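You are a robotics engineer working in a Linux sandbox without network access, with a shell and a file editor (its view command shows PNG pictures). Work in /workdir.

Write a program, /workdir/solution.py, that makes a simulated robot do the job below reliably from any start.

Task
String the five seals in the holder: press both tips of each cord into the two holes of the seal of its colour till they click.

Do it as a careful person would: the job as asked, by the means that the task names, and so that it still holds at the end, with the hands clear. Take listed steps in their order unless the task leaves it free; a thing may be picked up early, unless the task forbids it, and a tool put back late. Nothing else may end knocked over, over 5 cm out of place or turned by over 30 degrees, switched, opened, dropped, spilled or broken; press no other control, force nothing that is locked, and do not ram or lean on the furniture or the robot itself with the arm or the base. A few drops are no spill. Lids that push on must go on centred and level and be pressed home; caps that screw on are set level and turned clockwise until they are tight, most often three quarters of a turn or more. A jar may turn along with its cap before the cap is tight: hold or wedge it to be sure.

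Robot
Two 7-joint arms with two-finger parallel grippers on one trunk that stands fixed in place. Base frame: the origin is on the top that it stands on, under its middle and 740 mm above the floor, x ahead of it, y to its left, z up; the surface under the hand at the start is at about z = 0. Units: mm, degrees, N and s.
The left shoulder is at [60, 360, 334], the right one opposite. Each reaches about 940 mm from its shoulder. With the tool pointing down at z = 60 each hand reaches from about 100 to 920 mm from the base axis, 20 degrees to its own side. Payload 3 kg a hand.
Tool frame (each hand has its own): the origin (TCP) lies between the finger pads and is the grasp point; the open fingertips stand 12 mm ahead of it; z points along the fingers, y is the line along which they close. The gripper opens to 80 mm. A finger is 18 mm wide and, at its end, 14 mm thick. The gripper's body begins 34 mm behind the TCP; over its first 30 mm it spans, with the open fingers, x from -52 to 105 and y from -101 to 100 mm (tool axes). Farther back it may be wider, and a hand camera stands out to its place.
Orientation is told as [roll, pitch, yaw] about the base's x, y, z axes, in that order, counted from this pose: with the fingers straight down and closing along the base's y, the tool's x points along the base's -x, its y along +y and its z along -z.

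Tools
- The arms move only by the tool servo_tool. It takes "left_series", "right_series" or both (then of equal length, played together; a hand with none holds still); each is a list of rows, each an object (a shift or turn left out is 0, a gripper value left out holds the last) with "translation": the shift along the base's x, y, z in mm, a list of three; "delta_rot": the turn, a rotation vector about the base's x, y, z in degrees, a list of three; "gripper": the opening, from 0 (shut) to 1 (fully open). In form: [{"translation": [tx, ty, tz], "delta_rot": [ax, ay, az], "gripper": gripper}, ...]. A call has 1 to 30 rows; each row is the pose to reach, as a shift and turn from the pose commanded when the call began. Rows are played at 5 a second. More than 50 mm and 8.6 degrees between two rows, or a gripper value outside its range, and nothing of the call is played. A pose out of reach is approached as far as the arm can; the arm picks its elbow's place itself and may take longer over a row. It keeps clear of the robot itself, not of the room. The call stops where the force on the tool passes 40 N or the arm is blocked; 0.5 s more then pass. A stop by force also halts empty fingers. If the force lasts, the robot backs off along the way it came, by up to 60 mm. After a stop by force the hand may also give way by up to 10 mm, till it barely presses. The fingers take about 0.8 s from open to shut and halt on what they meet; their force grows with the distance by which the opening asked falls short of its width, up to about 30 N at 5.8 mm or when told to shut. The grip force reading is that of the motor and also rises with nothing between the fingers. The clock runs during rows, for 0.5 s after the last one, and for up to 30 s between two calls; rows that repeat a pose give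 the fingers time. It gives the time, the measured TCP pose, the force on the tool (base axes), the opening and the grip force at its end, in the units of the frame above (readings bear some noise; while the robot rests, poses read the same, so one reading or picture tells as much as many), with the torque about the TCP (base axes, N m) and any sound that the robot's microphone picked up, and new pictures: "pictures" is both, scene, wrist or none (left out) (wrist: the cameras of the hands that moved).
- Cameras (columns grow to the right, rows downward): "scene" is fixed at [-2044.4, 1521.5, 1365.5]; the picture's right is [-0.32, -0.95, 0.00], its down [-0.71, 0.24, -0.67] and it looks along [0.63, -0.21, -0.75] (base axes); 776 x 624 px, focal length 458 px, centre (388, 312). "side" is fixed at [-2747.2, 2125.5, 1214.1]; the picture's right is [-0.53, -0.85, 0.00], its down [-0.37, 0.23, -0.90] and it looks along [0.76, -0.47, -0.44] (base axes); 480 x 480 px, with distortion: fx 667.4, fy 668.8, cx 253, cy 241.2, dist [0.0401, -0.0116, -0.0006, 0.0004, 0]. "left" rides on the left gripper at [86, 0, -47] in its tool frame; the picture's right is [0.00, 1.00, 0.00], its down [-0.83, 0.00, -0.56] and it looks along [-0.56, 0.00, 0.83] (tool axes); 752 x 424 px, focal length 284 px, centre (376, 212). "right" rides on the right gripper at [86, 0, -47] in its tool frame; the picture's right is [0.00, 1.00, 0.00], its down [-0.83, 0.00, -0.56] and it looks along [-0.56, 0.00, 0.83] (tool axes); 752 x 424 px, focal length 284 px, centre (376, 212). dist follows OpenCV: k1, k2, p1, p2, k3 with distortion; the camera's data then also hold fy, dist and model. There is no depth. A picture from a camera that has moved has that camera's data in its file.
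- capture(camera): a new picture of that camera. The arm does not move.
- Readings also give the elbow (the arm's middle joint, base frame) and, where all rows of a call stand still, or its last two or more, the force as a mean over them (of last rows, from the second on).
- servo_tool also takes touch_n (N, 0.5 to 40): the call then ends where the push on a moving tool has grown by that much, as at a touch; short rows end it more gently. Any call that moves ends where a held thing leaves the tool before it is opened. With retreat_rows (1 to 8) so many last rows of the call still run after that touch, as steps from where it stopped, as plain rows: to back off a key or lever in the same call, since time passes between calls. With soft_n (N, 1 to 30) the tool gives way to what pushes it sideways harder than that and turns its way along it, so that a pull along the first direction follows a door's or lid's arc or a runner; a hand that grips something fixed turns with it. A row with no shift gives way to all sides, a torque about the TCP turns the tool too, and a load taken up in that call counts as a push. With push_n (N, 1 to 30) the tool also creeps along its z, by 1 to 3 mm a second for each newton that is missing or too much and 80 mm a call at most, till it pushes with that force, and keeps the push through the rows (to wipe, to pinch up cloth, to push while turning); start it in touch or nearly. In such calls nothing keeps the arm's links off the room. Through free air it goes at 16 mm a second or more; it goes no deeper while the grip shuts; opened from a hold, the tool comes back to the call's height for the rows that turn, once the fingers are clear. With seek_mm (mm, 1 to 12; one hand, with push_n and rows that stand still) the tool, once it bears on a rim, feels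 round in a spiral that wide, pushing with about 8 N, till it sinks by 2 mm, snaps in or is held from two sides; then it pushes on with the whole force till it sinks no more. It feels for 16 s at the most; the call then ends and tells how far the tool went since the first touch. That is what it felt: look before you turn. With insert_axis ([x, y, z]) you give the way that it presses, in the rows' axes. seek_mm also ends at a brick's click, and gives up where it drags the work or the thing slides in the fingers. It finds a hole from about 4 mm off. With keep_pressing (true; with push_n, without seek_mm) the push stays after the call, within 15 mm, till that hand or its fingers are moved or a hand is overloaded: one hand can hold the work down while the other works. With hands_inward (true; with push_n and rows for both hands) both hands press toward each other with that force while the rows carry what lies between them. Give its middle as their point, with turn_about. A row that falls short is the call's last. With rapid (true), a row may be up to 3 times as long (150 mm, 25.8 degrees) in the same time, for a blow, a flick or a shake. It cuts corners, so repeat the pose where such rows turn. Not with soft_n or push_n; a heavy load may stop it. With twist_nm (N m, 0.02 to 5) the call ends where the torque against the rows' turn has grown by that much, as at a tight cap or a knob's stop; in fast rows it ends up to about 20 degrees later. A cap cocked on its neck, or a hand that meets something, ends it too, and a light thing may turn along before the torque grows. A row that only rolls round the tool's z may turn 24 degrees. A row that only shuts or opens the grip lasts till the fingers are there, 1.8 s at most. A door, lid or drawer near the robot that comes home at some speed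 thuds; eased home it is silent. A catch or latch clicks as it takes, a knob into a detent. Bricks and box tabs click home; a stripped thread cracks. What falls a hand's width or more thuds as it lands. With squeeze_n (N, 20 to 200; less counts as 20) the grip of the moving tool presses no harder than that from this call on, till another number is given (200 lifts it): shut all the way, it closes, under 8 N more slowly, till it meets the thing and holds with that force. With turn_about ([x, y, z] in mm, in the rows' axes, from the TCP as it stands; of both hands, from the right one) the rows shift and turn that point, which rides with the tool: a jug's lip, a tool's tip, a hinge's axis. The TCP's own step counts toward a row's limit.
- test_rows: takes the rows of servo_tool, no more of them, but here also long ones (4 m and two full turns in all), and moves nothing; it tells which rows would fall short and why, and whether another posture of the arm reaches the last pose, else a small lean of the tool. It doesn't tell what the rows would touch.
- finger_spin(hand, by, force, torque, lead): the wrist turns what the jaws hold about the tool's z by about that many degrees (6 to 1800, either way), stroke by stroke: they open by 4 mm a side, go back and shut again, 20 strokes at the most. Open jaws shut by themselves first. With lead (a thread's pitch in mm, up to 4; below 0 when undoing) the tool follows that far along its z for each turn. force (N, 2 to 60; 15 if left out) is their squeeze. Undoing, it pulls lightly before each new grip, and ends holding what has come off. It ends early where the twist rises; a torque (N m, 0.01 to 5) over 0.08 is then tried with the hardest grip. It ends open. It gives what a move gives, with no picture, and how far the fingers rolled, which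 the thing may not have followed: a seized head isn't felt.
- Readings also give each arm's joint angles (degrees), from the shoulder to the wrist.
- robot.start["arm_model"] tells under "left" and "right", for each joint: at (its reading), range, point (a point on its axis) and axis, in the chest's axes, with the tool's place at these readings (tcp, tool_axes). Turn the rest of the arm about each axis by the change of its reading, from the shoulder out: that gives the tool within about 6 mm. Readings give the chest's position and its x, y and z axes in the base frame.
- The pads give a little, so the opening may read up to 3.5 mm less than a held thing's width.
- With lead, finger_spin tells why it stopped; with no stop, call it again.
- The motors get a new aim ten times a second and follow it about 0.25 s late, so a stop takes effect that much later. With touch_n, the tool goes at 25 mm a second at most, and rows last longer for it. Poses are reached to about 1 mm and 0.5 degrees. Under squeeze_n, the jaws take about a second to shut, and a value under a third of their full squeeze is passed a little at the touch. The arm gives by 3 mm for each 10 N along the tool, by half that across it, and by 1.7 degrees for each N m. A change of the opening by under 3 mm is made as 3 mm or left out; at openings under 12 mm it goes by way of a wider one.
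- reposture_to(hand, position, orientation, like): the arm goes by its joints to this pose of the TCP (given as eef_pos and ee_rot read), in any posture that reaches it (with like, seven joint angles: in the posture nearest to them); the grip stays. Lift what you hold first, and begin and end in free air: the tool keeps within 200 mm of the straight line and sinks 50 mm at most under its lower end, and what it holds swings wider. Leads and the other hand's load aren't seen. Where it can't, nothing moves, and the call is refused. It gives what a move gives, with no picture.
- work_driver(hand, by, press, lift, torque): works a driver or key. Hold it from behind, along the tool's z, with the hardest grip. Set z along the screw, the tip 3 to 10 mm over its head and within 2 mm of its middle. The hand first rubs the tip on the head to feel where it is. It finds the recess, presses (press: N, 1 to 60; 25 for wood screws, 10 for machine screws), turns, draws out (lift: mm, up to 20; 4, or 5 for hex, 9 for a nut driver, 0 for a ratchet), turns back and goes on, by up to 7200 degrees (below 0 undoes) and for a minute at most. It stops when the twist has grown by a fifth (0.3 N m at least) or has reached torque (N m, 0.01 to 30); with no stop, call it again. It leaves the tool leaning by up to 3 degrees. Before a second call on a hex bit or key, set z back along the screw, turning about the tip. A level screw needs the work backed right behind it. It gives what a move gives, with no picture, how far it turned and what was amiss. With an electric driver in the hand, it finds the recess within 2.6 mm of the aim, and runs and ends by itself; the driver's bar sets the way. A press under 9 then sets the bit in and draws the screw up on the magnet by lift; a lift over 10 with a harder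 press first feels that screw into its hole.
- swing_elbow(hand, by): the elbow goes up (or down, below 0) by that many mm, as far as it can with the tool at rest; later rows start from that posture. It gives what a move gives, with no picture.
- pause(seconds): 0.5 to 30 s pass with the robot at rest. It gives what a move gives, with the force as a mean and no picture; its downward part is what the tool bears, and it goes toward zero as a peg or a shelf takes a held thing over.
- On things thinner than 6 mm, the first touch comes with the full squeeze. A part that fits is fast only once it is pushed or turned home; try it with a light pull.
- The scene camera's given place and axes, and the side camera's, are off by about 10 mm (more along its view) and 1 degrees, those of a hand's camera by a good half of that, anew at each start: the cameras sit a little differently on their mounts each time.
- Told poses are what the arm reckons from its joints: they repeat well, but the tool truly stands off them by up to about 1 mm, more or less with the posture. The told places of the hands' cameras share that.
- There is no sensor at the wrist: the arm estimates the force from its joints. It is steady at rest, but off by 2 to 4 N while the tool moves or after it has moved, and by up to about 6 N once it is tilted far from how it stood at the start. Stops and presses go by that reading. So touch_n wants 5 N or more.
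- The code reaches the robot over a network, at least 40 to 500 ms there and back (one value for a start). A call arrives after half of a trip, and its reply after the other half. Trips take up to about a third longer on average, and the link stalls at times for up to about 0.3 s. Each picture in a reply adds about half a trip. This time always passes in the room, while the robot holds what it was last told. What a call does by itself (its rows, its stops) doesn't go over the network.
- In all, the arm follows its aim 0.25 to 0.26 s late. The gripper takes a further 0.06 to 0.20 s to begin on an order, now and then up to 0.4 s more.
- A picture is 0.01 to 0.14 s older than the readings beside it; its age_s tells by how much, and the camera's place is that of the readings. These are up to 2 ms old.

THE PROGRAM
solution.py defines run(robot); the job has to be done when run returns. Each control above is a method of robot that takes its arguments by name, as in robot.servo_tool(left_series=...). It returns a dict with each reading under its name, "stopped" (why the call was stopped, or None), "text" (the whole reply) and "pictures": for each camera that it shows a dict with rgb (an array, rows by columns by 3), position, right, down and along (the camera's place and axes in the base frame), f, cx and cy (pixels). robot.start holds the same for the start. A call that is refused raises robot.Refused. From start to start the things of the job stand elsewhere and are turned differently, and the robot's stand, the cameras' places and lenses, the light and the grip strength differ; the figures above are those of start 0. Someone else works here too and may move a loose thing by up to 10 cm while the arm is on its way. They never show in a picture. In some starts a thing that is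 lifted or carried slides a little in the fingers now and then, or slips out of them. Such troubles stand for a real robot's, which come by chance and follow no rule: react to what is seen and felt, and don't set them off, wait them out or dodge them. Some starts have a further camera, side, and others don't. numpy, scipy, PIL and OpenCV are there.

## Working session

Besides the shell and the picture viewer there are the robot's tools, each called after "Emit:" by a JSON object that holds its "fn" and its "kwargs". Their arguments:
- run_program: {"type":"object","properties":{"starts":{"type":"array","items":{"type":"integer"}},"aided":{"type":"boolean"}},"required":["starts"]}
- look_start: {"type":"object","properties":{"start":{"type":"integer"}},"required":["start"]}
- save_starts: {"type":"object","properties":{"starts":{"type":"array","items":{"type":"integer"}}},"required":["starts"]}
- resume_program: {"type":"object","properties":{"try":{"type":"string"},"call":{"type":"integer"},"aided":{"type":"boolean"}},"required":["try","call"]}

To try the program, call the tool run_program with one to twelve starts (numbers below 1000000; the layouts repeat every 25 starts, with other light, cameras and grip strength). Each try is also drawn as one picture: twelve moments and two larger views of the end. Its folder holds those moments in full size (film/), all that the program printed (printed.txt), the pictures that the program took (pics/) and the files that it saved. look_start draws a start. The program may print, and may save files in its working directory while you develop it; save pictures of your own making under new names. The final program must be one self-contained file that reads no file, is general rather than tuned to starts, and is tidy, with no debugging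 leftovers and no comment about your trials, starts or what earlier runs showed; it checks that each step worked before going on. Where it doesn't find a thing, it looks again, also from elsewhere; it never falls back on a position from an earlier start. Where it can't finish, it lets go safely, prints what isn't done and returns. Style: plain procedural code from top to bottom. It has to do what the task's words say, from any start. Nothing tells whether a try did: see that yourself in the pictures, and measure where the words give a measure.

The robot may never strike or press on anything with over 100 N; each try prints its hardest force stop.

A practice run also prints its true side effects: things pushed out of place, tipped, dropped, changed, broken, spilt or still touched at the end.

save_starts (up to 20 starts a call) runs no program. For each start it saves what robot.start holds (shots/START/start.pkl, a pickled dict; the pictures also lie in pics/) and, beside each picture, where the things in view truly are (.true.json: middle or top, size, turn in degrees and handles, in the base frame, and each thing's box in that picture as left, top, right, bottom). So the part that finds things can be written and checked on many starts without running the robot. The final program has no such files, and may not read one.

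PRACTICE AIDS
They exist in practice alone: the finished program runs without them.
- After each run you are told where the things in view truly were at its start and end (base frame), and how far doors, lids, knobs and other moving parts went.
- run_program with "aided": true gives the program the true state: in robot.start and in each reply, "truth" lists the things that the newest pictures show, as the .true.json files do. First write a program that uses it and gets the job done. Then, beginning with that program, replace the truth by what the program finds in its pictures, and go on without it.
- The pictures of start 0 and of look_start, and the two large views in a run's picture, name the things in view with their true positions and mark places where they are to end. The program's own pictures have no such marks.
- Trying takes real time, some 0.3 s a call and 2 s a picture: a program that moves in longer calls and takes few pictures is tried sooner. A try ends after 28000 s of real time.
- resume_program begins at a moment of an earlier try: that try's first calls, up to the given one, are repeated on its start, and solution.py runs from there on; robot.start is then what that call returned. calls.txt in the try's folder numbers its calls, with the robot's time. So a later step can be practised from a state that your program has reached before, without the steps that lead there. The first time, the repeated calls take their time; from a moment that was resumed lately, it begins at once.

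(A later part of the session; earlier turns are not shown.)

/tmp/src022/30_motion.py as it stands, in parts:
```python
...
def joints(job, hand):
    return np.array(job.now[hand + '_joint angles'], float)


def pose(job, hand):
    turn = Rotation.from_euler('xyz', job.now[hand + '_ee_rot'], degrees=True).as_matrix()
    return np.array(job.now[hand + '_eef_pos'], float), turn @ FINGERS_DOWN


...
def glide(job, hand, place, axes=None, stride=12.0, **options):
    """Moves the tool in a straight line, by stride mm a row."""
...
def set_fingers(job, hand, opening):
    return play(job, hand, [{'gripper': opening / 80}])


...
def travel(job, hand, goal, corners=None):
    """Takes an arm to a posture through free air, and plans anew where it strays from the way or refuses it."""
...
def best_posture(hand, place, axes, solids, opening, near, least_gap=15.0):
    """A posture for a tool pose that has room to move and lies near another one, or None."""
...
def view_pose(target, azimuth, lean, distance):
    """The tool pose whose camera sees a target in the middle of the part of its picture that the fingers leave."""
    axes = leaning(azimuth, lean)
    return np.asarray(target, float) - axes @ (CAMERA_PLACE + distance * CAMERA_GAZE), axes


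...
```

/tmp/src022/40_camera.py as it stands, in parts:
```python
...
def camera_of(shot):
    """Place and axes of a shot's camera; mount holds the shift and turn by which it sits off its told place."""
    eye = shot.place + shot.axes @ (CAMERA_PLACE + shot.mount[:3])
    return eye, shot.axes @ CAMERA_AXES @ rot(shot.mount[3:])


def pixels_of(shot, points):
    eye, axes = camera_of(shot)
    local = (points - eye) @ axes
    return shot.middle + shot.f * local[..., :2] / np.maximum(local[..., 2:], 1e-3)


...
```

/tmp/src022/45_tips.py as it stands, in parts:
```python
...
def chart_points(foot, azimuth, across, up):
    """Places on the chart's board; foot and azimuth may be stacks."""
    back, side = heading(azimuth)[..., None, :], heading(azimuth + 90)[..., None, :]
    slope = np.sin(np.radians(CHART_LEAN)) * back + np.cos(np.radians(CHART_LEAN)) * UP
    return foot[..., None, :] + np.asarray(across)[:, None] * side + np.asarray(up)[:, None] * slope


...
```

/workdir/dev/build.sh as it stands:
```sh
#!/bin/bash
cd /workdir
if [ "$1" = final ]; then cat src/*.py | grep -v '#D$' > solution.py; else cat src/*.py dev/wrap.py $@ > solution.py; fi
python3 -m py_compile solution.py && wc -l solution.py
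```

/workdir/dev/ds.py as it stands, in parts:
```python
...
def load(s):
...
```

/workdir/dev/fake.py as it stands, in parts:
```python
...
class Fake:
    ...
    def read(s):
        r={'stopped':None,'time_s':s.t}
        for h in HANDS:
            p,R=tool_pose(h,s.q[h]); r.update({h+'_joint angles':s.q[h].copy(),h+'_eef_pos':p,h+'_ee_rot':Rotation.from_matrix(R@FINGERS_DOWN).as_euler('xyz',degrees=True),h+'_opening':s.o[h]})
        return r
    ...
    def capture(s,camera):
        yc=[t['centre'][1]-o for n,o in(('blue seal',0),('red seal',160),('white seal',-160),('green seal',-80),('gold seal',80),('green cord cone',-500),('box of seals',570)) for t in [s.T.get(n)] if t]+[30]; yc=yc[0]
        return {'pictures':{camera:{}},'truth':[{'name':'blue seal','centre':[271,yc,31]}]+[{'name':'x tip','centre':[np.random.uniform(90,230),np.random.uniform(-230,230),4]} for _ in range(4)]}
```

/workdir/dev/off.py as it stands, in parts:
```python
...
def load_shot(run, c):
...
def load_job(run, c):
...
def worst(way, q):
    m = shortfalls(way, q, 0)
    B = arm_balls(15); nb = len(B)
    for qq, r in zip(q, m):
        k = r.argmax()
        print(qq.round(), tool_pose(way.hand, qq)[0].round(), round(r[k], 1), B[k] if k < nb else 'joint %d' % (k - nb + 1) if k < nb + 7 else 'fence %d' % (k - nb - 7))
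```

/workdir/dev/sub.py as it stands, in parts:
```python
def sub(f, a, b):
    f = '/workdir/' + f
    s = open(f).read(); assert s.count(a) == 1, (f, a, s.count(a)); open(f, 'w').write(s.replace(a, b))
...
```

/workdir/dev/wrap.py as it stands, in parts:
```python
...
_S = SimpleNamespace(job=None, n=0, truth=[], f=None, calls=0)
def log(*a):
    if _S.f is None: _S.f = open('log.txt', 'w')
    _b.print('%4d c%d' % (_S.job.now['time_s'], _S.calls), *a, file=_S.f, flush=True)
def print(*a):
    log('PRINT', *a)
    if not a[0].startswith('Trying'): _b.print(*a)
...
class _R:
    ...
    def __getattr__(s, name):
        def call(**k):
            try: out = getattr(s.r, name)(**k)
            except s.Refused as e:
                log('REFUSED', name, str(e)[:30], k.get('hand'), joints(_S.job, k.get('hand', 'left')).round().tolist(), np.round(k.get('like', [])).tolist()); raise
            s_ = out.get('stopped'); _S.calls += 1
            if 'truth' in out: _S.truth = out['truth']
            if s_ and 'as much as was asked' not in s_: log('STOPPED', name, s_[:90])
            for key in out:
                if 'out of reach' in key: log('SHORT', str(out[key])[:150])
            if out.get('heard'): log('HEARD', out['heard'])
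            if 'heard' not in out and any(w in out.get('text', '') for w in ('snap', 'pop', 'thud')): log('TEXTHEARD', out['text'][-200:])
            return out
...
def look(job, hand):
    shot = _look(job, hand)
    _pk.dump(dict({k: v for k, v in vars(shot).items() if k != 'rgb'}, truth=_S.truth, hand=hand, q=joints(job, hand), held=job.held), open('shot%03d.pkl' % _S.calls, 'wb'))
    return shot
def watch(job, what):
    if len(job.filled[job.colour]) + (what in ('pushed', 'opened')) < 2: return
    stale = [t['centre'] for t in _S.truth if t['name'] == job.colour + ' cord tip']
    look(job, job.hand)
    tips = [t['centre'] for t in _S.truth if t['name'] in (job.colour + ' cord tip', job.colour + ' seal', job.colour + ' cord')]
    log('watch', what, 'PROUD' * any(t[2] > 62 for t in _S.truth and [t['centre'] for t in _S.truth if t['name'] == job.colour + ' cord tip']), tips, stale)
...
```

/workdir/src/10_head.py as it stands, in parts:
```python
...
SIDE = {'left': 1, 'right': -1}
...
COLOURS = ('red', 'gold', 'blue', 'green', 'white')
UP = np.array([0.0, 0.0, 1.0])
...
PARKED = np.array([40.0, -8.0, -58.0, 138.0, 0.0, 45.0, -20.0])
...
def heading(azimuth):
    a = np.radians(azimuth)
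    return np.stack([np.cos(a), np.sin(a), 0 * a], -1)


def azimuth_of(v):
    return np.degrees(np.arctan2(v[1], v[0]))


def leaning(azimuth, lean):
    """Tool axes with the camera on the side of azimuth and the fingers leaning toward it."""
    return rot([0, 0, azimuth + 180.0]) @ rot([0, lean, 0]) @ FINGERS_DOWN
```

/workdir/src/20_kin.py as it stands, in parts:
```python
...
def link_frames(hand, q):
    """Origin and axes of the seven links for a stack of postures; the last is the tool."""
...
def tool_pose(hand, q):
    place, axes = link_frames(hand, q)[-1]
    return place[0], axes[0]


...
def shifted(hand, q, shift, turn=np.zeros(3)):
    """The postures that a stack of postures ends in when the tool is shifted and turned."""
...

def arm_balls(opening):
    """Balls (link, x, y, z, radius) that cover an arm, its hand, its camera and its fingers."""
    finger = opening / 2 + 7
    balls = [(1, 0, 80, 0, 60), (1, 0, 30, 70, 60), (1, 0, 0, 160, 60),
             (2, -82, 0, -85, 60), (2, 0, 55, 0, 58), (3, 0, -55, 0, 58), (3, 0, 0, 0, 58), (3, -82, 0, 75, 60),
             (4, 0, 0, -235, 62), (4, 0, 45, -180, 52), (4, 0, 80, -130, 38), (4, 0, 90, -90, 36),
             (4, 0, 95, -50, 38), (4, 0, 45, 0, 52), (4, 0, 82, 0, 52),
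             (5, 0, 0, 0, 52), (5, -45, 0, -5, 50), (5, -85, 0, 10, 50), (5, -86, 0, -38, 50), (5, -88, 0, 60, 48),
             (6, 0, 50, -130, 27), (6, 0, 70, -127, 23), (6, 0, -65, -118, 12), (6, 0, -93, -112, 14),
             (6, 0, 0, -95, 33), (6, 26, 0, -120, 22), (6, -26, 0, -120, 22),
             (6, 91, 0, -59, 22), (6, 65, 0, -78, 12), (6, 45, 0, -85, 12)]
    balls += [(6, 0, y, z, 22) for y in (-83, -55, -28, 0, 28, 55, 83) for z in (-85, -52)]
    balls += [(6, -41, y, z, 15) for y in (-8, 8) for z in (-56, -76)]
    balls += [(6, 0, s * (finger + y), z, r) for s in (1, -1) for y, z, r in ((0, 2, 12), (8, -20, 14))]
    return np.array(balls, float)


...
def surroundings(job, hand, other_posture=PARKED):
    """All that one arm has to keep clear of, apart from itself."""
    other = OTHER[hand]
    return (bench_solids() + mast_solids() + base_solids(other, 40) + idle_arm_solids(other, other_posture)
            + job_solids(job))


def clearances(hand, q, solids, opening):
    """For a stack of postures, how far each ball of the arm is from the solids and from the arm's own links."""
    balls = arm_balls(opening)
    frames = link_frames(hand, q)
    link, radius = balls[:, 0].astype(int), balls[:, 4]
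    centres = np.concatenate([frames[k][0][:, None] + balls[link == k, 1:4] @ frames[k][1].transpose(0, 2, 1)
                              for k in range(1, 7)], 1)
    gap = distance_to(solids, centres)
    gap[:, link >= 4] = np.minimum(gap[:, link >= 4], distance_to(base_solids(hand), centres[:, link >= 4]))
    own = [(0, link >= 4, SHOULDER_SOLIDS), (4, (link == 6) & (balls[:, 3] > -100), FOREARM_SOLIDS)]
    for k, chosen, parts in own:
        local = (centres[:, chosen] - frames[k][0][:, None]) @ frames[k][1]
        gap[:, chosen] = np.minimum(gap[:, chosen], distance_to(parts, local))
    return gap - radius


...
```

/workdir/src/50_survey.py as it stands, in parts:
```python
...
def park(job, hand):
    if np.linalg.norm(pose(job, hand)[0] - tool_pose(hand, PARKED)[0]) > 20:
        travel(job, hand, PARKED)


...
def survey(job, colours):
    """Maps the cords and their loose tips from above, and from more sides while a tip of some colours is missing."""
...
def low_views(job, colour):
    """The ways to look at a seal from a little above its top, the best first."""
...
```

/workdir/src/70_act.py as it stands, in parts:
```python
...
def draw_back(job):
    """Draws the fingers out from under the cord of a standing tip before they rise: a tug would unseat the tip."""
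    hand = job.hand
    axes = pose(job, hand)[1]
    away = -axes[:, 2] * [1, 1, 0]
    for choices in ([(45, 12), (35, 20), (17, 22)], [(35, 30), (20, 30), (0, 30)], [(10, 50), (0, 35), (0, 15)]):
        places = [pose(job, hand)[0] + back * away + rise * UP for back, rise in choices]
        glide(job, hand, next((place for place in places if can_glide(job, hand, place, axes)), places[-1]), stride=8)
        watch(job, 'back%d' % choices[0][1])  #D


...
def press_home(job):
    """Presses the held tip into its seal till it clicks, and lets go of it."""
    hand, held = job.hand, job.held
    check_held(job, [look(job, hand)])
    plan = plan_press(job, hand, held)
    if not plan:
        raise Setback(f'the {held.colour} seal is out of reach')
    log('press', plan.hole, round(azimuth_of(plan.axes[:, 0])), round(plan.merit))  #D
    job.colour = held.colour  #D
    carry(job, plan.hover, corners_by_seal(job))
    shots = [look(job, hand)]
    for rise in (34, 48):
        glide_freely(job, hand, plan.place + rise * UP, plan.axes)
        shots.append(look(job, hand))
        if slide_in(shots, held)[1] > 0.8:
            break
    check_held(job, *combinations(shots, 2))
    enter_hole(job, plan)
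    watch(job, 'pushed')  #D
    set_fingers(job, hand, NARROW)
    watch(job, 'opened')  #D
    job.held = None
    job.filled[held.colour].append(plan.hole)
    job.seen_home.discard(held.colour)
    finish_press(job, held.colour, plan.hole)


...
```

View /tmp/v.png

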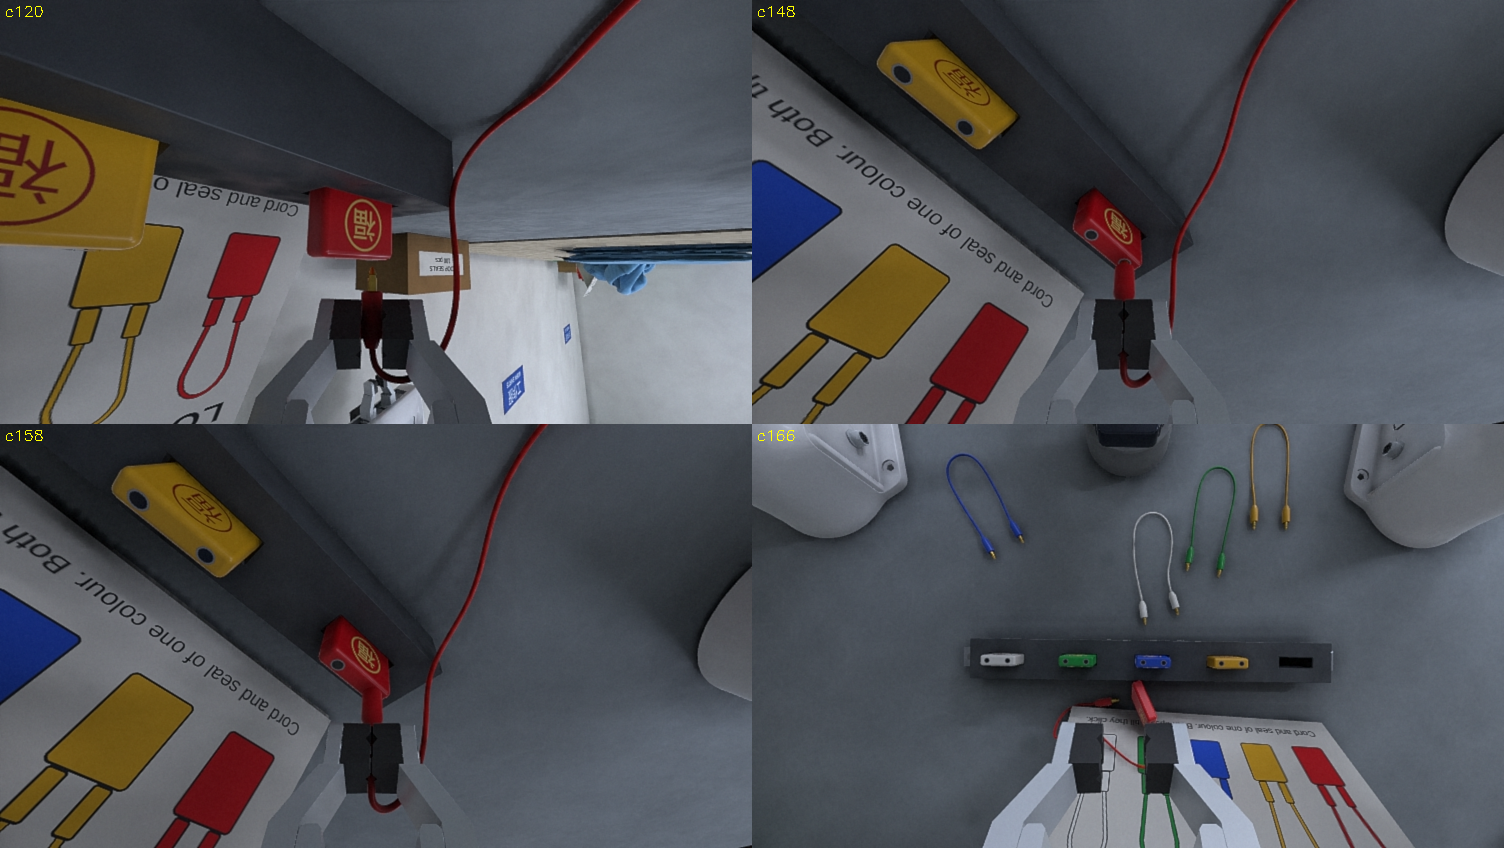

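```bash
cd /workdir && cat > /tmp/e.py <<'E'
exec(open('/workdir/dev/sub.py').read())
sub('src/70_act.py', '''    away = -axes[:, 2] * [1, 1, 0]
    for choices in ([(45, 12), (35, 20), (17, 22)], [(35, 30), (20, 30), (0, 30)], [(10, 50), (0, 35), (0, 15)]):
''', '''    away = heading(azimuth_of(axes[:, 0]))
    for choices in ([(32, 12), (25, 20), (12, 22)], [(25, 30), (14, 30), (0, 30)], [(7, 50), (0, 35), (0, 15)]):
''')
sub('src/70_act.py', '''        watch(job, 'back%d' % choices[0][1])  #D
''', '''        if choices[0][1] == 50: log('drawn', round((pose(job, hand)[0] - job.holes[job.colour].mean(0)) @ away)); look(job, hand)  #D
''')
sub('src/70_act.py', '''    watch(job, 'pushed')  #D
''', '')
sub('src/70_act.py', '''    watch(job, 'opened')  #D
''', '')
sub('dev/wrap.py', "log('STOPPED', name, s_[:90])", "log('STOPPED', name, s_[:90], *[out.get(_S.job.hand + k) for k in ('_joint angles', '_eef_pos', '_wrist_force', '_ft_torque')], s_[90:400])")
E
python3 /tmp/e.py; cat > /tmp/p6.py <<'E'
exec(open('/workdir/dev/off.py').read())
job=load_job('023_start163',1051)
print(job.hand, job.filled)
B=arm_balls(0)
for c in COLOURS:
    P=low_views(job,c)
for p in P:
    low=shifted(p.hand,p.hover[None],-p.lift)
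    g=clearances(p.hand,low,surroundings(job,p.hand),0)[0]
    k=np.argsort(g)[:2]
    print(p.hand,round(azimuth_of(p.axes[:,0])),p.place.round(),round(p.merit),low[0].round(),g[k].round(),B[k].tolist())
E
python3 /tmp/p6.py; grep -h "chart" runs/023_start163/log.txt; grep -h "gaps" runs/023_start163/log.txt | cut -c1-50
```

```text
right {'red': [1, 0], 'gold': [1, 0], 'blue': [0, 1], 'green': [0, 1], 'white': [1, 0]}
right 138 [226. -90. 133.] 127 [   2.   57.   80.  145.  -75.  120. -178.] [28. 40.] [[5.0, -86.0, 0.0, -38.0, 50.0], [4.0, 0.0, 82.0, 0.0, 52.0]]
right -22 [ 318. -150.  112.] 121 [  64.   14.  -40.  145.   42.   72. -167.] [12. 13.] [[6.0, 0.0, -65.0, -118.0, 12.0], [6.0, 0.0, -55.0, -85.0, 22.0]]
right -22 [ 300. -142.  108.] 119 [  81.   17.  -54.  147.   48.   73. -170.] [16. 27.] [[5.0, -88.0, 0.0, 60.0, 48.0], [6.0, 0.0, 7.0, 2.0, 12.0]]
right 138 [ 241. -103.  130.] 118 [   8.   28.   70.  149.  -65.   94. -187.] [34. 49.] [[5.0, -86.0, 0.0, -38.0, 50.0], [4.0, 0.0, 82.0, 0.0, 52.0]]
right 42 [ 294. -110.  108.] 116 [  45.   18.    1.  133.    2.   77. -178.] [10. 18.] [[6.0, 0.0, 83.0, -85.0, 22.0], [6.0, 91.0, 0.0, -59.0, 22.0]]
right 138 [234. -97. 112.] 115 [  -9.   41.   82.  152.  -74.   93. -186.] [41. 43.] [[6.0, 0.0, 7.0, 2.0, 12.0], [6.0, 0.0, -7.0, 2.0, 12.0]]
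left -22 [ 318. -150.  112.] 111 [  48.   46.    9.   85.   19.   91. -152.] [12. 13.] [[6.0, 0.0, -65.0, -118.0, 12.0], [6.0, 0.0, -55.0, -85.0, 22.0]]
left -22 [ 300. -142.  108.] 108 [  48.   44.   10.   90.   19.   88. -152.] [16. 27.] [[5.0, -88.0, 0.0, 60.0, 48.0], [6.0, 0.0, 7.0, 2.0, 12.0]]
right 158 [ 225. -112.  112.] 106 [ 135.   -5.  -59.  165.  -70.   56. -200.] [21. 22.] [[5.0, -86.0, 0.0, -38.0, 50.0], [4.0, 0.0, 95.0, -50.0, 38.0]]
left 138 [ 241. -103.  130.] 106 [ 126.   18.  -48.  145. -137.   36. -186.] [35. 50.] [[5.0, -86.0, 0.0, -38.0, 50.0], [6.0, 0.0, 7.0, 2.0, 12.0]]
right 138 [ 249. -110.  108.] 106 [ -14.   47.   83.  154.  -79.   97. -186.] [26. 28.] [[6.0, 0.0, 7.0, 2.0, 12.0], [6.0, 0.0, -7.0, 2.0, 12.0]]
left 42 [ 294. -110.  108.] 106 [  40.   23.   13.  129.   66.   48. -141.] [10. 18.] [[6.0, 0.0, 83.0, -85.0, 22.0], [6.0, 91.0, 0.0, -59.0, 22.0]]
left 138 [226. -90. 133.] 103 [ 138.   18.  -58.  148. -135.   35. -184.] [28. 30.] [[5.0, -86.0, 0.0, -38.0, 50.0], [4.0, 0.0, 80.0, -130.0, 38.0]]
left 138 [234. -97. 112.] 99 [ 128.   24.  -55.  139. -140.   15. -182.] [41. 43.] [[6.0, 0.0, 7.0, 2.0, 12.0], [6.0, 0.0, -7.0, 2.0, 12.0]]
left 138 [ 249. -110.  108.] 98 [ 122.   25.  -50.  135. -141.   15. -182.] [26. 28.] [[6.0, 0.0, 7.0, 2.0, 12.0], [6.0, 0.0, -7.0, 2.0, 12.0]]
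right -180 [ 221. -131.  112.] 88 [ -10.  -62.   95.  160. -127.  -17. -141.] [32. 32.] [[4.0, 0.0, 0.0, -235.0, 62.0], [4.0, 0.0, 90.0, -90.0, 36.0]]
right -180 [ 241. -131.  108.] 79 [ -15.  -59.   95.  161. -122.  -12. -151.] [21. 21.] [[4.0, 0.0, 90.0, -90.0, 36.0], [4.0, 0.0, 0.0, -235.0, 62.0]]
  47 c30 chart (array([417.9,  44. ,  -0. ]), -24.0)
1454 c1013 gaps red right -22 133 2 [([0.98, 0.65]
1465 c1022 gaps gold right 0 133 2 [([0.63, 0.48],
1476 c1031 gaps blue right 42 133 2 [([0.89, 0.64]
1487 c1040 gaps green right 42 133 2 [([0.91, 0.63
1502 c1051 gaps white right 138 133 2 [([0.66, 0.5
1523 c1066 gaps white right 42 108 4 [([0.54, 0.44
```

```bash
cd /workdir && cat > dev/exp7.py <<'E'
def string_seals(job):
    survey(job, [])
    for plan in [p for p in low_views(job, 'white') if p.hand == 'right' and round(azimuth_of(p.axes[:, 0])) in (-22, -42, 0)]:
        set_fingers(job, 'right', 0)
        travel(job, 'right', plan.hover)
        _b.print('plan', round(azimuth_of(plan.axes[:, 0])), plan.place.round(), plan.hover.round())
        r = glide(job, 'right', plan.place, plan.axes, stride=4, touch_n=10)
        _b.print(r['stopped'], pose(job, 'right')[0], joints(job, 'right'), r['right_wrist_force'], r['right_ft_torque'])
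        look(job, 'right'); job.robot.capture(camera='scene')
        glide(job, 'right', plan.place + plan.lift)
E
dev/build.sh dev/exp7.py; python3 - <<'E'
import pickle
for c in (1021,1030,1039,1047,1050,1062,1065,1070):
    try: s=pickle.load(open('/workdir/runs/023_start163/shot%d.pkl'%c,'rb'))
    except Exception as e: continue
    print(c,[(t['name'],t['centre'],t.get('yaw')) for t in s['truth'] if 'chart' in t['name'] or t['name'] in('white cord','green cord') or 'cone' in t['name']])
E
```

```text
1916 solution.py
1021 [('green cord', [249.0, -24.0, 57.0], None), ('white cord', [251.0, -105.0, 63.0], None)]
1030 [('green cord', [249.0, -24.0, 57.0], None), ('white cord', [251.0, -105.0, 63.0], None)]
1039 [('green cord', [249.0, -24.0, 57.0], None), ('white cord', [251.0, -105.0, 63.0], None)]
1047 [('green cord', [249.0, -24.0, 57.0], None), ('white cord', [251.0, -105.0, 63.0], None)]
1050 [('green cord', [249.0, -24.0, 57.0], None), ('white cord', [251.0, -105.0, 63.0], None)]
1062 [('green cord', [249.0, -24.0, 57.0], None), ('white cord', [251.0, -105.0, 63.0], None)]
1065 [('green cord', [249.0, -24.0, 57.0], None), ('white cord', [251.0, -105.0, 63.0], None)]
1070 [('green cord', [249.0, -24.0, 57.0], None), ('white cord', [251.0, -105.0, 63.0], None)]
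```

Emit:
{"fn": "run_program", "kwargs": {"starts": [163], "aided": true}}

```text
start 163: the program ran to its end; ended at 93 s after 60 calls; force stops 0; side effects: none; picture: runs/024_start163/film.png
truly, at the start (base frame, mm): seal chart middle [481.0, 14.0, 89.0], turned -114.0 degrees; red seal middle [271.0, 190.0, 31.0], turned -90.0 degrees; box of seals middle [516.0, 600.0, 50.0], turned -85.0 degrees; white seal middle [271.0, -130.0, 31.0], turned -90.0 degrees; green seal middle [271.0, -50.0, 31.0], turned -90.0 degrees
truly, at the end (base frame, mm): red cord middle [136.0, -75.0, 2.0]; red cord tip middle [197.0, -39.0, 4.0], turned -75.0 degrees; red cord tip middle [207.0, -77.0, 4.0], turned -75.0 degrees; gold cord middle [52.0, 196.0, 2.0]; gold cord tip middle [119.0, 173.0, 4.0], turned -93.0 degrees; blue cord tip middle [199.0, -148.0, 4.0], turned -71.0 degrees; green cord middle [145.0, 177.0, 2.0]; green cord tip middle [216.0, 183.0, 4.0], turned -101.0 degrees; green cord tip middle [209.0, 145.0, 4.0], turned -101.0 degrees; white cord middle [145.0, 28.0, 2.0]; white cord tip middle [213.0, 50.0, 4.0], turned -88.0 degrees; white cord tip middle [214.0, 11.0, 4.0], turned -88.0 degrees; green cord cone middle [556.0, -470.0, 84.0], turned -90.0 degrees; white cord cone middle [506.0, -590.0, 84.0], turned -90.0 degrees; box of seals middle [516.0, 600.0, 50.0], turned -85.0 degrees
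plan -22 [ 317. -150.  112.] [  69.    5.  -46.  146.   36.   74. -160.]
stopped in row 12 (right hand): the force on the tool changed by as much as was asked; the commanded pose now lies on the row's line, as far along as the tool got [ 318.  -149.8  120. ] [  65.7   11.5  -41.5  145.8   41.5   70.6 -166.1] [2.4, -2.6, 3.8] [0.08, 0.02, -0.16]
plan -22 [ 299. -142.  108.] [  88.    4.  -63.  149.   38.   72. -160.]
None [ 298.7 -142.6  107.9] [  80.    16.3  -52.8  146.9   47.7   72.8 -169.8] [0.1, -1.3, 3.2] [-0.03, -0.08, -0.06]
plan -42 [ 293. -151.  108.] [  57.   -6.  -36.  158.   46.   61. -151.]
None [ 293.  -151.6  107.2] [  55.4    5.3  -32.4  156.3   54.7   60.3 -161.2] [0.9, -2.2, 2.1] [-0.11, -0.15, -0.15]
Not done: 2 red tip(s) not in the seal; 2 gold tip(s) not in the seal; 2 blue tip(s) not in the seal; 2 green tip(s) not in the seal; 2 white tip(s) not in the seal.
```

```bash
cd /workdir && ls runs/024_start163/pics | grep png | tail -8; grep -h "STOPPED\|chart" runs/024_start163/log.txt | cut -c1-400; python3 - <<'E'
import cv2,glob,numpy as np
fs=sorted(glob.glob('/workdir/runs/024_start163/pics/*.png'))
sc=[f for f in fs if 'scene' in f][-3]; i=fs.index(sc)
a=cv2.imread(sc); print(a.shape)
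a=cv2.resize(a[130:360,290:590],None,fx=3,fy=3,interpolation=cv2.INTER_CUBIC)
cv2.imwrite('/tmp/v.png',a)
E
```

```text
037_right.png
041_right.png
049_right.png
050_scene.png
057_right.png
058_scene.png
065_right.png
066_scene.png
  45 c30 chart (array([417.9,  42. ,  -0. ]), -24.0)
(624, 776, 3)
```

View /tmp/v.png

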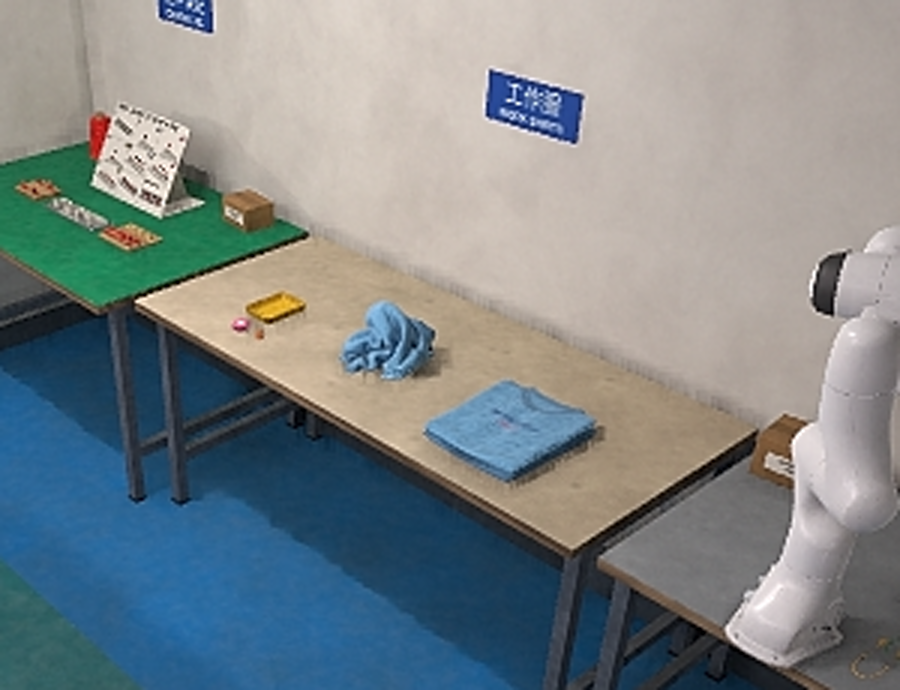

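```bash
cd /workdir && python3 - <<'E'
import cv2,glob,numpy as np
a=cv2.imread('/workdir/runs/024_start163/pics/050_scene.png')
a=cv2.resize(a[190:400,560:776],None,fx=4,fy=4,interpolation=cv2.INTER_CUBIC)
cv2.imwrite('/tmp/v.png',a)
E
cat > /tmp/p7.py <<'E'
exec(open('/workdir/dev/off.py').read())
job=load_job('024_start163',60)
q=np.array([[65.7,11.5,-41.5,145.8,41.5,70.6,-166.1]])
place,axes=tool_pose('right',q); print(place)
foot=np.array([417.9,42,0]); az=-24
for u in (100,150,180,205):
    p=chart_points(foot,np.array(az*1.0),[-150],[u])[0]; print(u,p,'in tool',(p-place)@axes)
s=load_shot('024_start163',30); print([t for t in s.truth if 'chart' in t['name']])
for c in (5,10,15,20,25):
    s=load_shot('024_start163',c); print([t for t in s.truth if 'chart' in t['name']])
E
python3 /tmp/p7.py | cut -c1-300
```

```text
[ 318.2 -150.1  119.7]
100 [ 402.6 -115.4   86.6] in tool [ 68.9 -63.8 -24.6]
150 [ 425.4 -125.5  129.9] in tool [ 54.3 -63.5 -72.4]
180 [ 439.1 -131.6  155.9] in tool [  45.5  -63.2 -101.1]
205 [ 450.5 -136.7  177.5] in tool [  38.1  -63.  -125. ]
[]
[]
[]
[]
[]
[]
```

View /tmp/v.png

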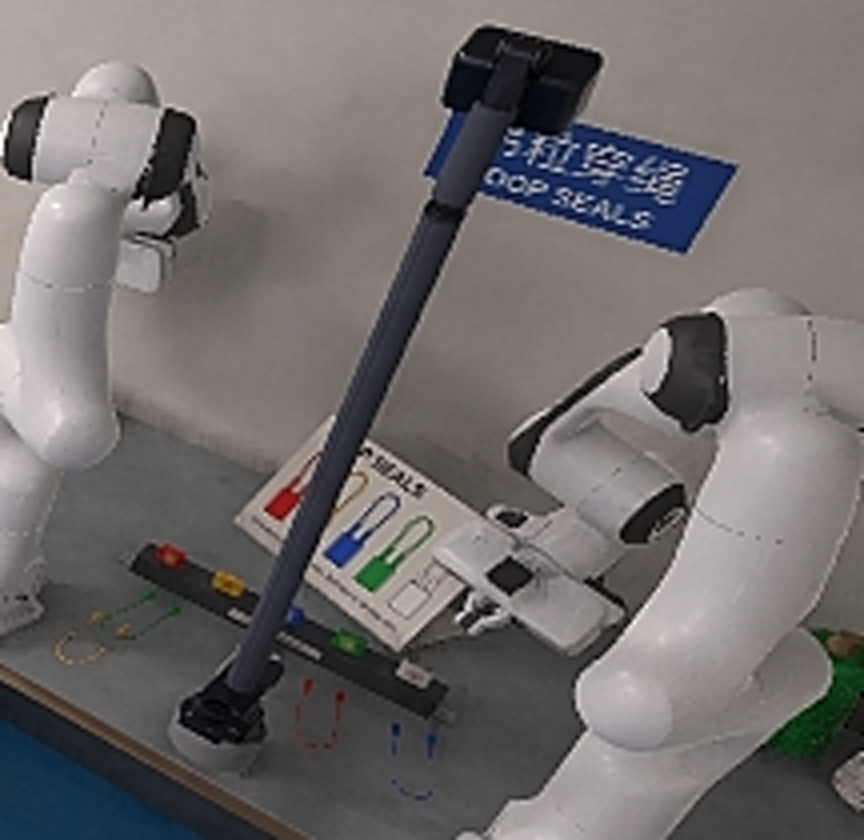

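```bash
cd /workdir && cat > /tmp/p8.py <<'E'
exec(open('/workdir/dev/off.py').read())
import json
def draw(f,qs,box_,k):
    cam=json.load(open(f[:-4]+'.json'))
    a=cv2.imread(f); x0,y0,x1,y1=box_
    a=cv2.resize(a[y0:y1,x0:x1],None,fx=k,fy=k,interpolation=cv2.INTER_CUBIC); b=a.copy()
    A=np.array([cam['right'],cam['down'],cam['along']]).T
    for hand,q in qs.items():
        fr=link_frames(hand,np.array([q]))
        for l,x,y,z,r in arm_balls(0):
            if l<6: continue
            p=fr[int(l)][0][0]+fr[int(l)][1][0]@[x,y,z]
            c=(p-cam['position'])@A; u=(np.array([cam['cx'],cam['cy']])+cam['f']*c[:2]/c[2]-[x0,y0])*k
            cv2.circle(b,tuple(np.int32(u)),int(r*cam['f']/c[2]*k),(0,0,255) if y>40 and z<-100 else (255,0,0) if y<-40 and z<-100 else (0,200,0),1)
    return np.hstack([a,b])
r=draw('/workdir/runs/024_start163/pics/050_scene.png',{'right':[65.7,11.5,-41.5,145.8,41.5,70.6,-166.1]},(650,280,750,370),6)
l=draw('/workdir/runs/024_start163/pics/050_scene.png',{'left':PARKED},(540,200,640,290),6)
cv2.imwrite('/tmp/v.png',np.vstack([r,l]))
E
python3 /tmp/p8.py; ls shots | head -30 | tr '\n' ' '
```

```text
0 1 10 11 12 13 14 15 16 17 18 19 2 20 21 22 23 24 3 4 5 6 7 8 9 
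```

View /tmp/v.png

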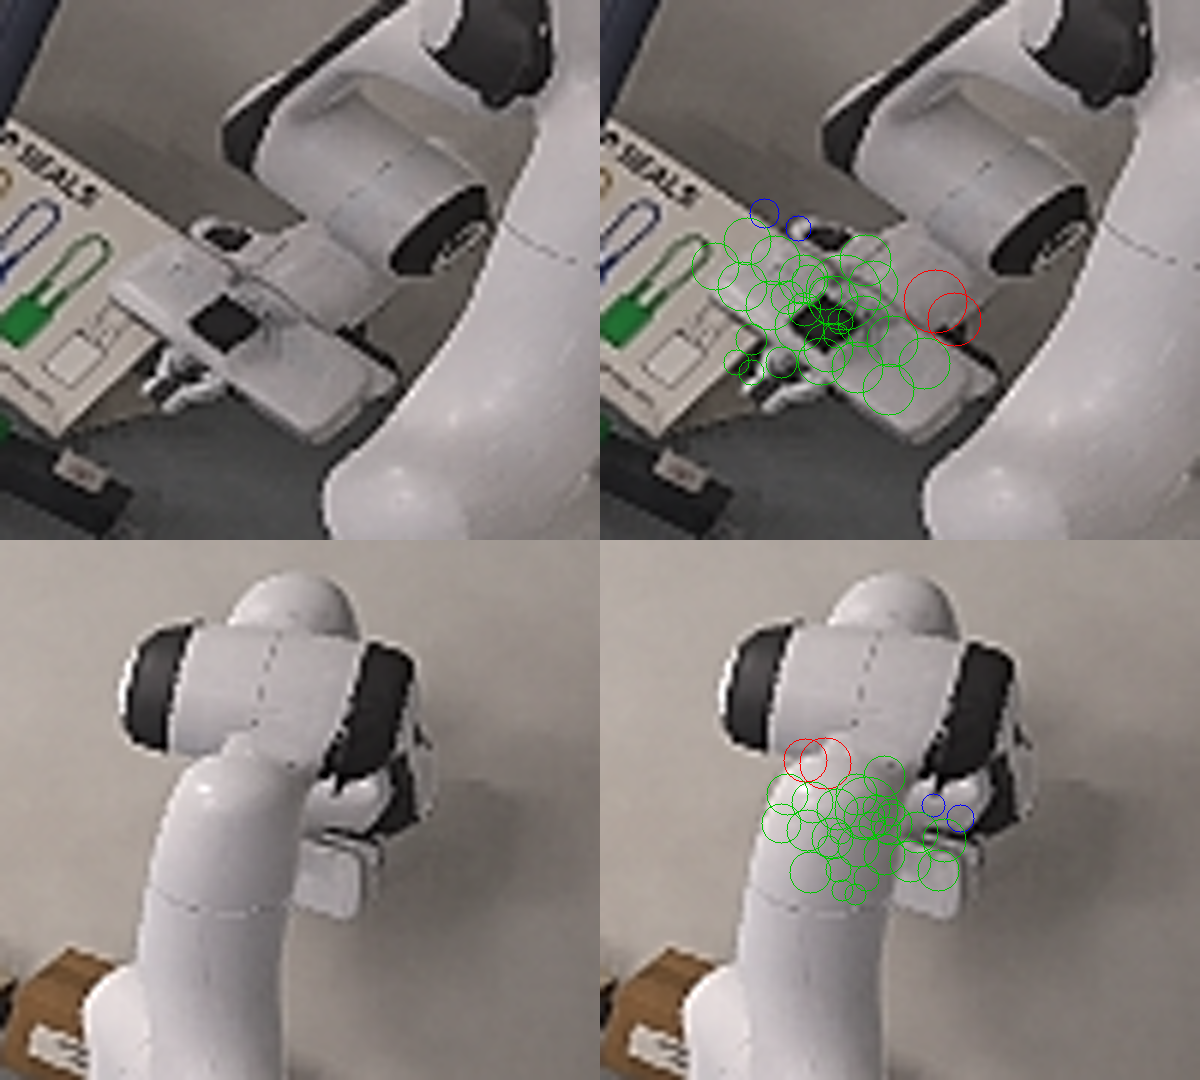

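```bash
cd /workdir && cat > dev/exp8.py <<'E'
def string_seals(job):
    for model, cam in (('right', 'left'), ('left', 'right')):
        park(job, cam); park(job, model); job.hand = model
        s = SIDE[model]
        target = np.array([330.0, 130 * s, 400])
        first = True
        for az in (0, 45, 90, 135, 180, 225):
            q = best_posture(model, target - 110 * UP, leaning(-s * az, 0), surroundings(job, model, joints(job, cam)), 15, joints(job, model))
            if q is None: _b.print('none', az); continue
            travel(job, model, q)
            if first:
                for a, lean in ((110, -45), (120, -40), (100, -35), (130, -30), (90, -45), (70, -45)):
                    place, axes = view_pose(target, -s * a, lean, 300)
                    qc = best_posture(cam, place, axes, surroundings(job, cam, joints(job, model)), 15, joints(job, cam))
                    if qc is not None: break
                travel(job, cam, qc); first = False
            look(job, cam)
            log('MODEL', model, joints(job, model).tolist())
        park(job, cam)
E
dev/build.sh dev/exp8.py
```

```text
1925 solution.py
```

Emit:
{"fn": "run_program", "kwargs": {"starts": [4], "aided": true}}

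```text
start 4: the program ran to its end; ended at 145 s after 86 calls; force stops 0; side effects: none; picture: runs/025_start4/film.png
truly, at the start (base frame, mm): red cord middle [116.0, -116.0, 2.0]; blue cord middle [79.0, -180.0, 2.0]; seal chart middle [532.0, 30.0, 89.0], turned -95.0 degrees; green cord cone middle [556.0, -520.0, 84.0], turned -90.0 degrees; white seal middle [271.0, -180.0, 31.0], turned -90.0 degrees; green seal middle [271.0, -100.0, 31.0], turned -90.0 degrees; blue seal middle [271.0, -20.0, 31.0], turned -90.0 degrees; gold seal middle [271.0, 60.0, 31.0], turned -90.0 degrees; white cord cone middle [506.0, -640.0, 84.0], turned -90.0 degrees
truly, at the end (base frame, mm): red cord middle [116.0, -116.0, 2.0]; blue cord middle [79.0, -180.0, 2.0]; green cord cone middle [556.0, -520.0, 84.0], turned -90.0 degrees; box of seals middle [516.0, 550.0, 50.0], turned -85.0 degrees; white cord cone middle [506.0, -640.0, 84.0], turned -90.0 degrees
Not done: 2 red tip(s) not in the seal; 2 gold tip(s) not in the seal; 2 blue tip(s) not in the seal; 2 green tip(s) not in the seal; 2 white tip(s) not in the seal.
```

```bash
cd /workdir && cat > /tmp/p9.py <<'E'
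exec(open('/workdir/dev/off.py').read())
import inspect
ims=[]
for l in open('/workdir/runs/025_start4/log.txt'):
    m=re.match(r' *\d+ c(\d+) MODEL (\w+) (.*)',l)
    if not m: continue
    s=load_shot('025_start4',int(m[1])); hand=m[2]; q=np.array([eval(m[3])]); k=2
    fr=link_frames(hand,q); mid=np.int32(pixels_of(s,fr[6][0][0]+fr[6][1][0]@[0,0,-110]))
    b=cv2.resize(cv2.copyMakeBorder(s.raw[...,::-1].copy(),100,100,100,100,0),None,fx=k,fy=k,interpolation=cv2.INTER_CUBIC)
    eye,ax=camera_of(s)
    B=arm_balls(15) if len(inspect.signature(arm_balls).parameters)==1 else arm_balls(hand,15)
    for l_,x,y,z,r in B:
        if l_<6 or z>-100: continue
        p=fr[int(l_)][0][0]+fr[int(l_)][1][0]@[x,y,z]
        u=(pixels_of(s,p)+100.5)*k
        cv2.circle(b,tuple(np.int32(u)),int(r*s.f/((p-eye)@ax[:,2])*k),(0,0,255) if y>40 else (255,0,0) if y<-40 else (0,200,0),1)
    c=b[(mid[1]+100-85)*k:(mid[1]+100+85)*k,(mid[0]+100-110)*k:(mid[0]+100+110)*k].copy()
    e=(eye-fr[6][0][0])@fr[6][1][0]
    cv2.putText(c,'%s eye %s'%(hand,e.round()),(5,15),0,0.5,(0,255,255),1); ims.append(c)
print(len(ims))
while len(ims)%3: ims.append(0*ims[0])
cv2.imwrite('/tmp/v.png',np.vstack([np.hstack(ims[i:i+3]) for i in range(0,len(ims),3)]))
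E
python3 /tmp/p9.py
```

```text
12
```

View /tmp/v.png

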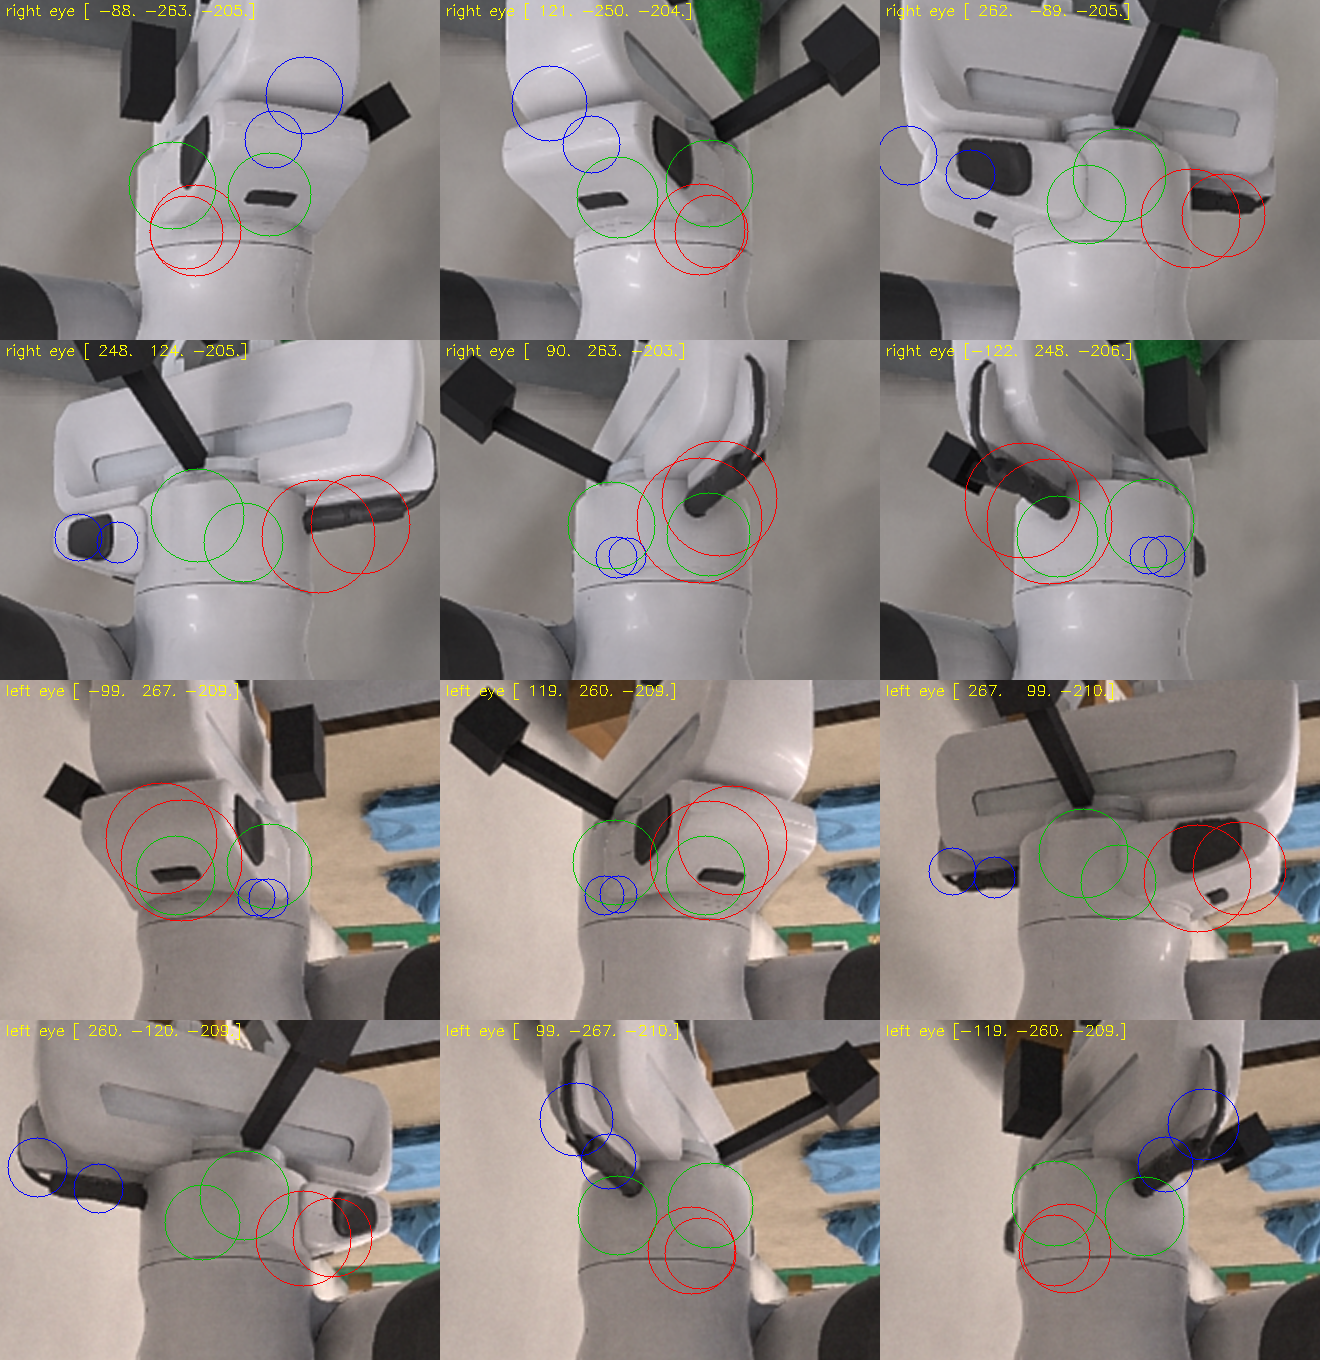

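```bash
cd /workdir && cat > /tmp/e.py <<'E'
exec(open('/workdir/dev/sub.py').read())
f='src/20_kin.py'
sub(f,'def arm_balls(opening):','def arm_balls(hand, opening):')
sub(f,'''             (6, 0, 50, -130, 27), (6, 0, 70, -127, 23), (6, 0, -65, -118, 12), (6, 0, -93, -112, 14),
''','')
sub(f,'''    balls += [(6, 0, y, z, 22) for y in''','''    knob_and_lead = [(0, 50, -132, 28), (18, 62, -122, 21), (-18, 62, -122, 21), (0, -65, -118, 12), (0, -93, -112, 14)]
    balls += [(6, x, SIDE[hand] * y, z, r) for x, y, z, r in knob_and_lead]
    balls += [(6, 0, y, z, 22) for y in''')
sub(f,'balls = arm_balls(opening)','balls = arm_balls(hand, opening)')
sub('dev/off.py','B = arm_balls(15)','B = arm_balls(way.hand, 15)')
E
python3 /tmp/e.py; grep -n "arm_balls" src/*.py; python3 /tmp/p9.py; python3 - <<'E'
import cv2
a=cv2.imread('/tmp/v.png'); cv2.imwrite('/tmp/v1.png',a[:340])
E
cat > /tmp/p10.py <<'E'
exec(open('/workdir/dev/off.py').read())
ims=[]
for l in [l for l in open('/workdir/runs/025_start4/log.txt') if 'MODEL' in l][2::6]:
    m=re.match(r' *\d+ c(\d+) MODEL (\w+) (.*)',l)
    s=load_shot('025_start4',int(m[1])); hand=m[2]; q=np.array([eval(m[3])])
    fr=link_frames(hand,q); b=s.raw[...,::-1].copy(); eye,ax=camera_of(s)
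    for l_,x,y,z,r in arm_balls(hand,15):
        if l_==6: continue
        p=fr[int(l_)][0][0]+fr[int(l_)][1][0]@[x,y,z]
        cv2.circle(b,tuple(np.int32(pixels_of(s,p))),int(r*s.f/((p-eye)@ax[:,2])),[(0,0,255),(255,0,0),(0,200,0)][int(l_)%3],1)
    ims.append(b[:,46:706])
cv2.imwrite('/tmp/v.png',np.vstack([cv2.imread('/tmp/v1.png'),np.hstack(ims)]))
E
python3 /tmp/p10.py
```

```text
src/20_kin.py:94:def arm_balls(hand, opening):
src/20_kin.py:190:    balls = arm_balls(hand, opening)
12
```

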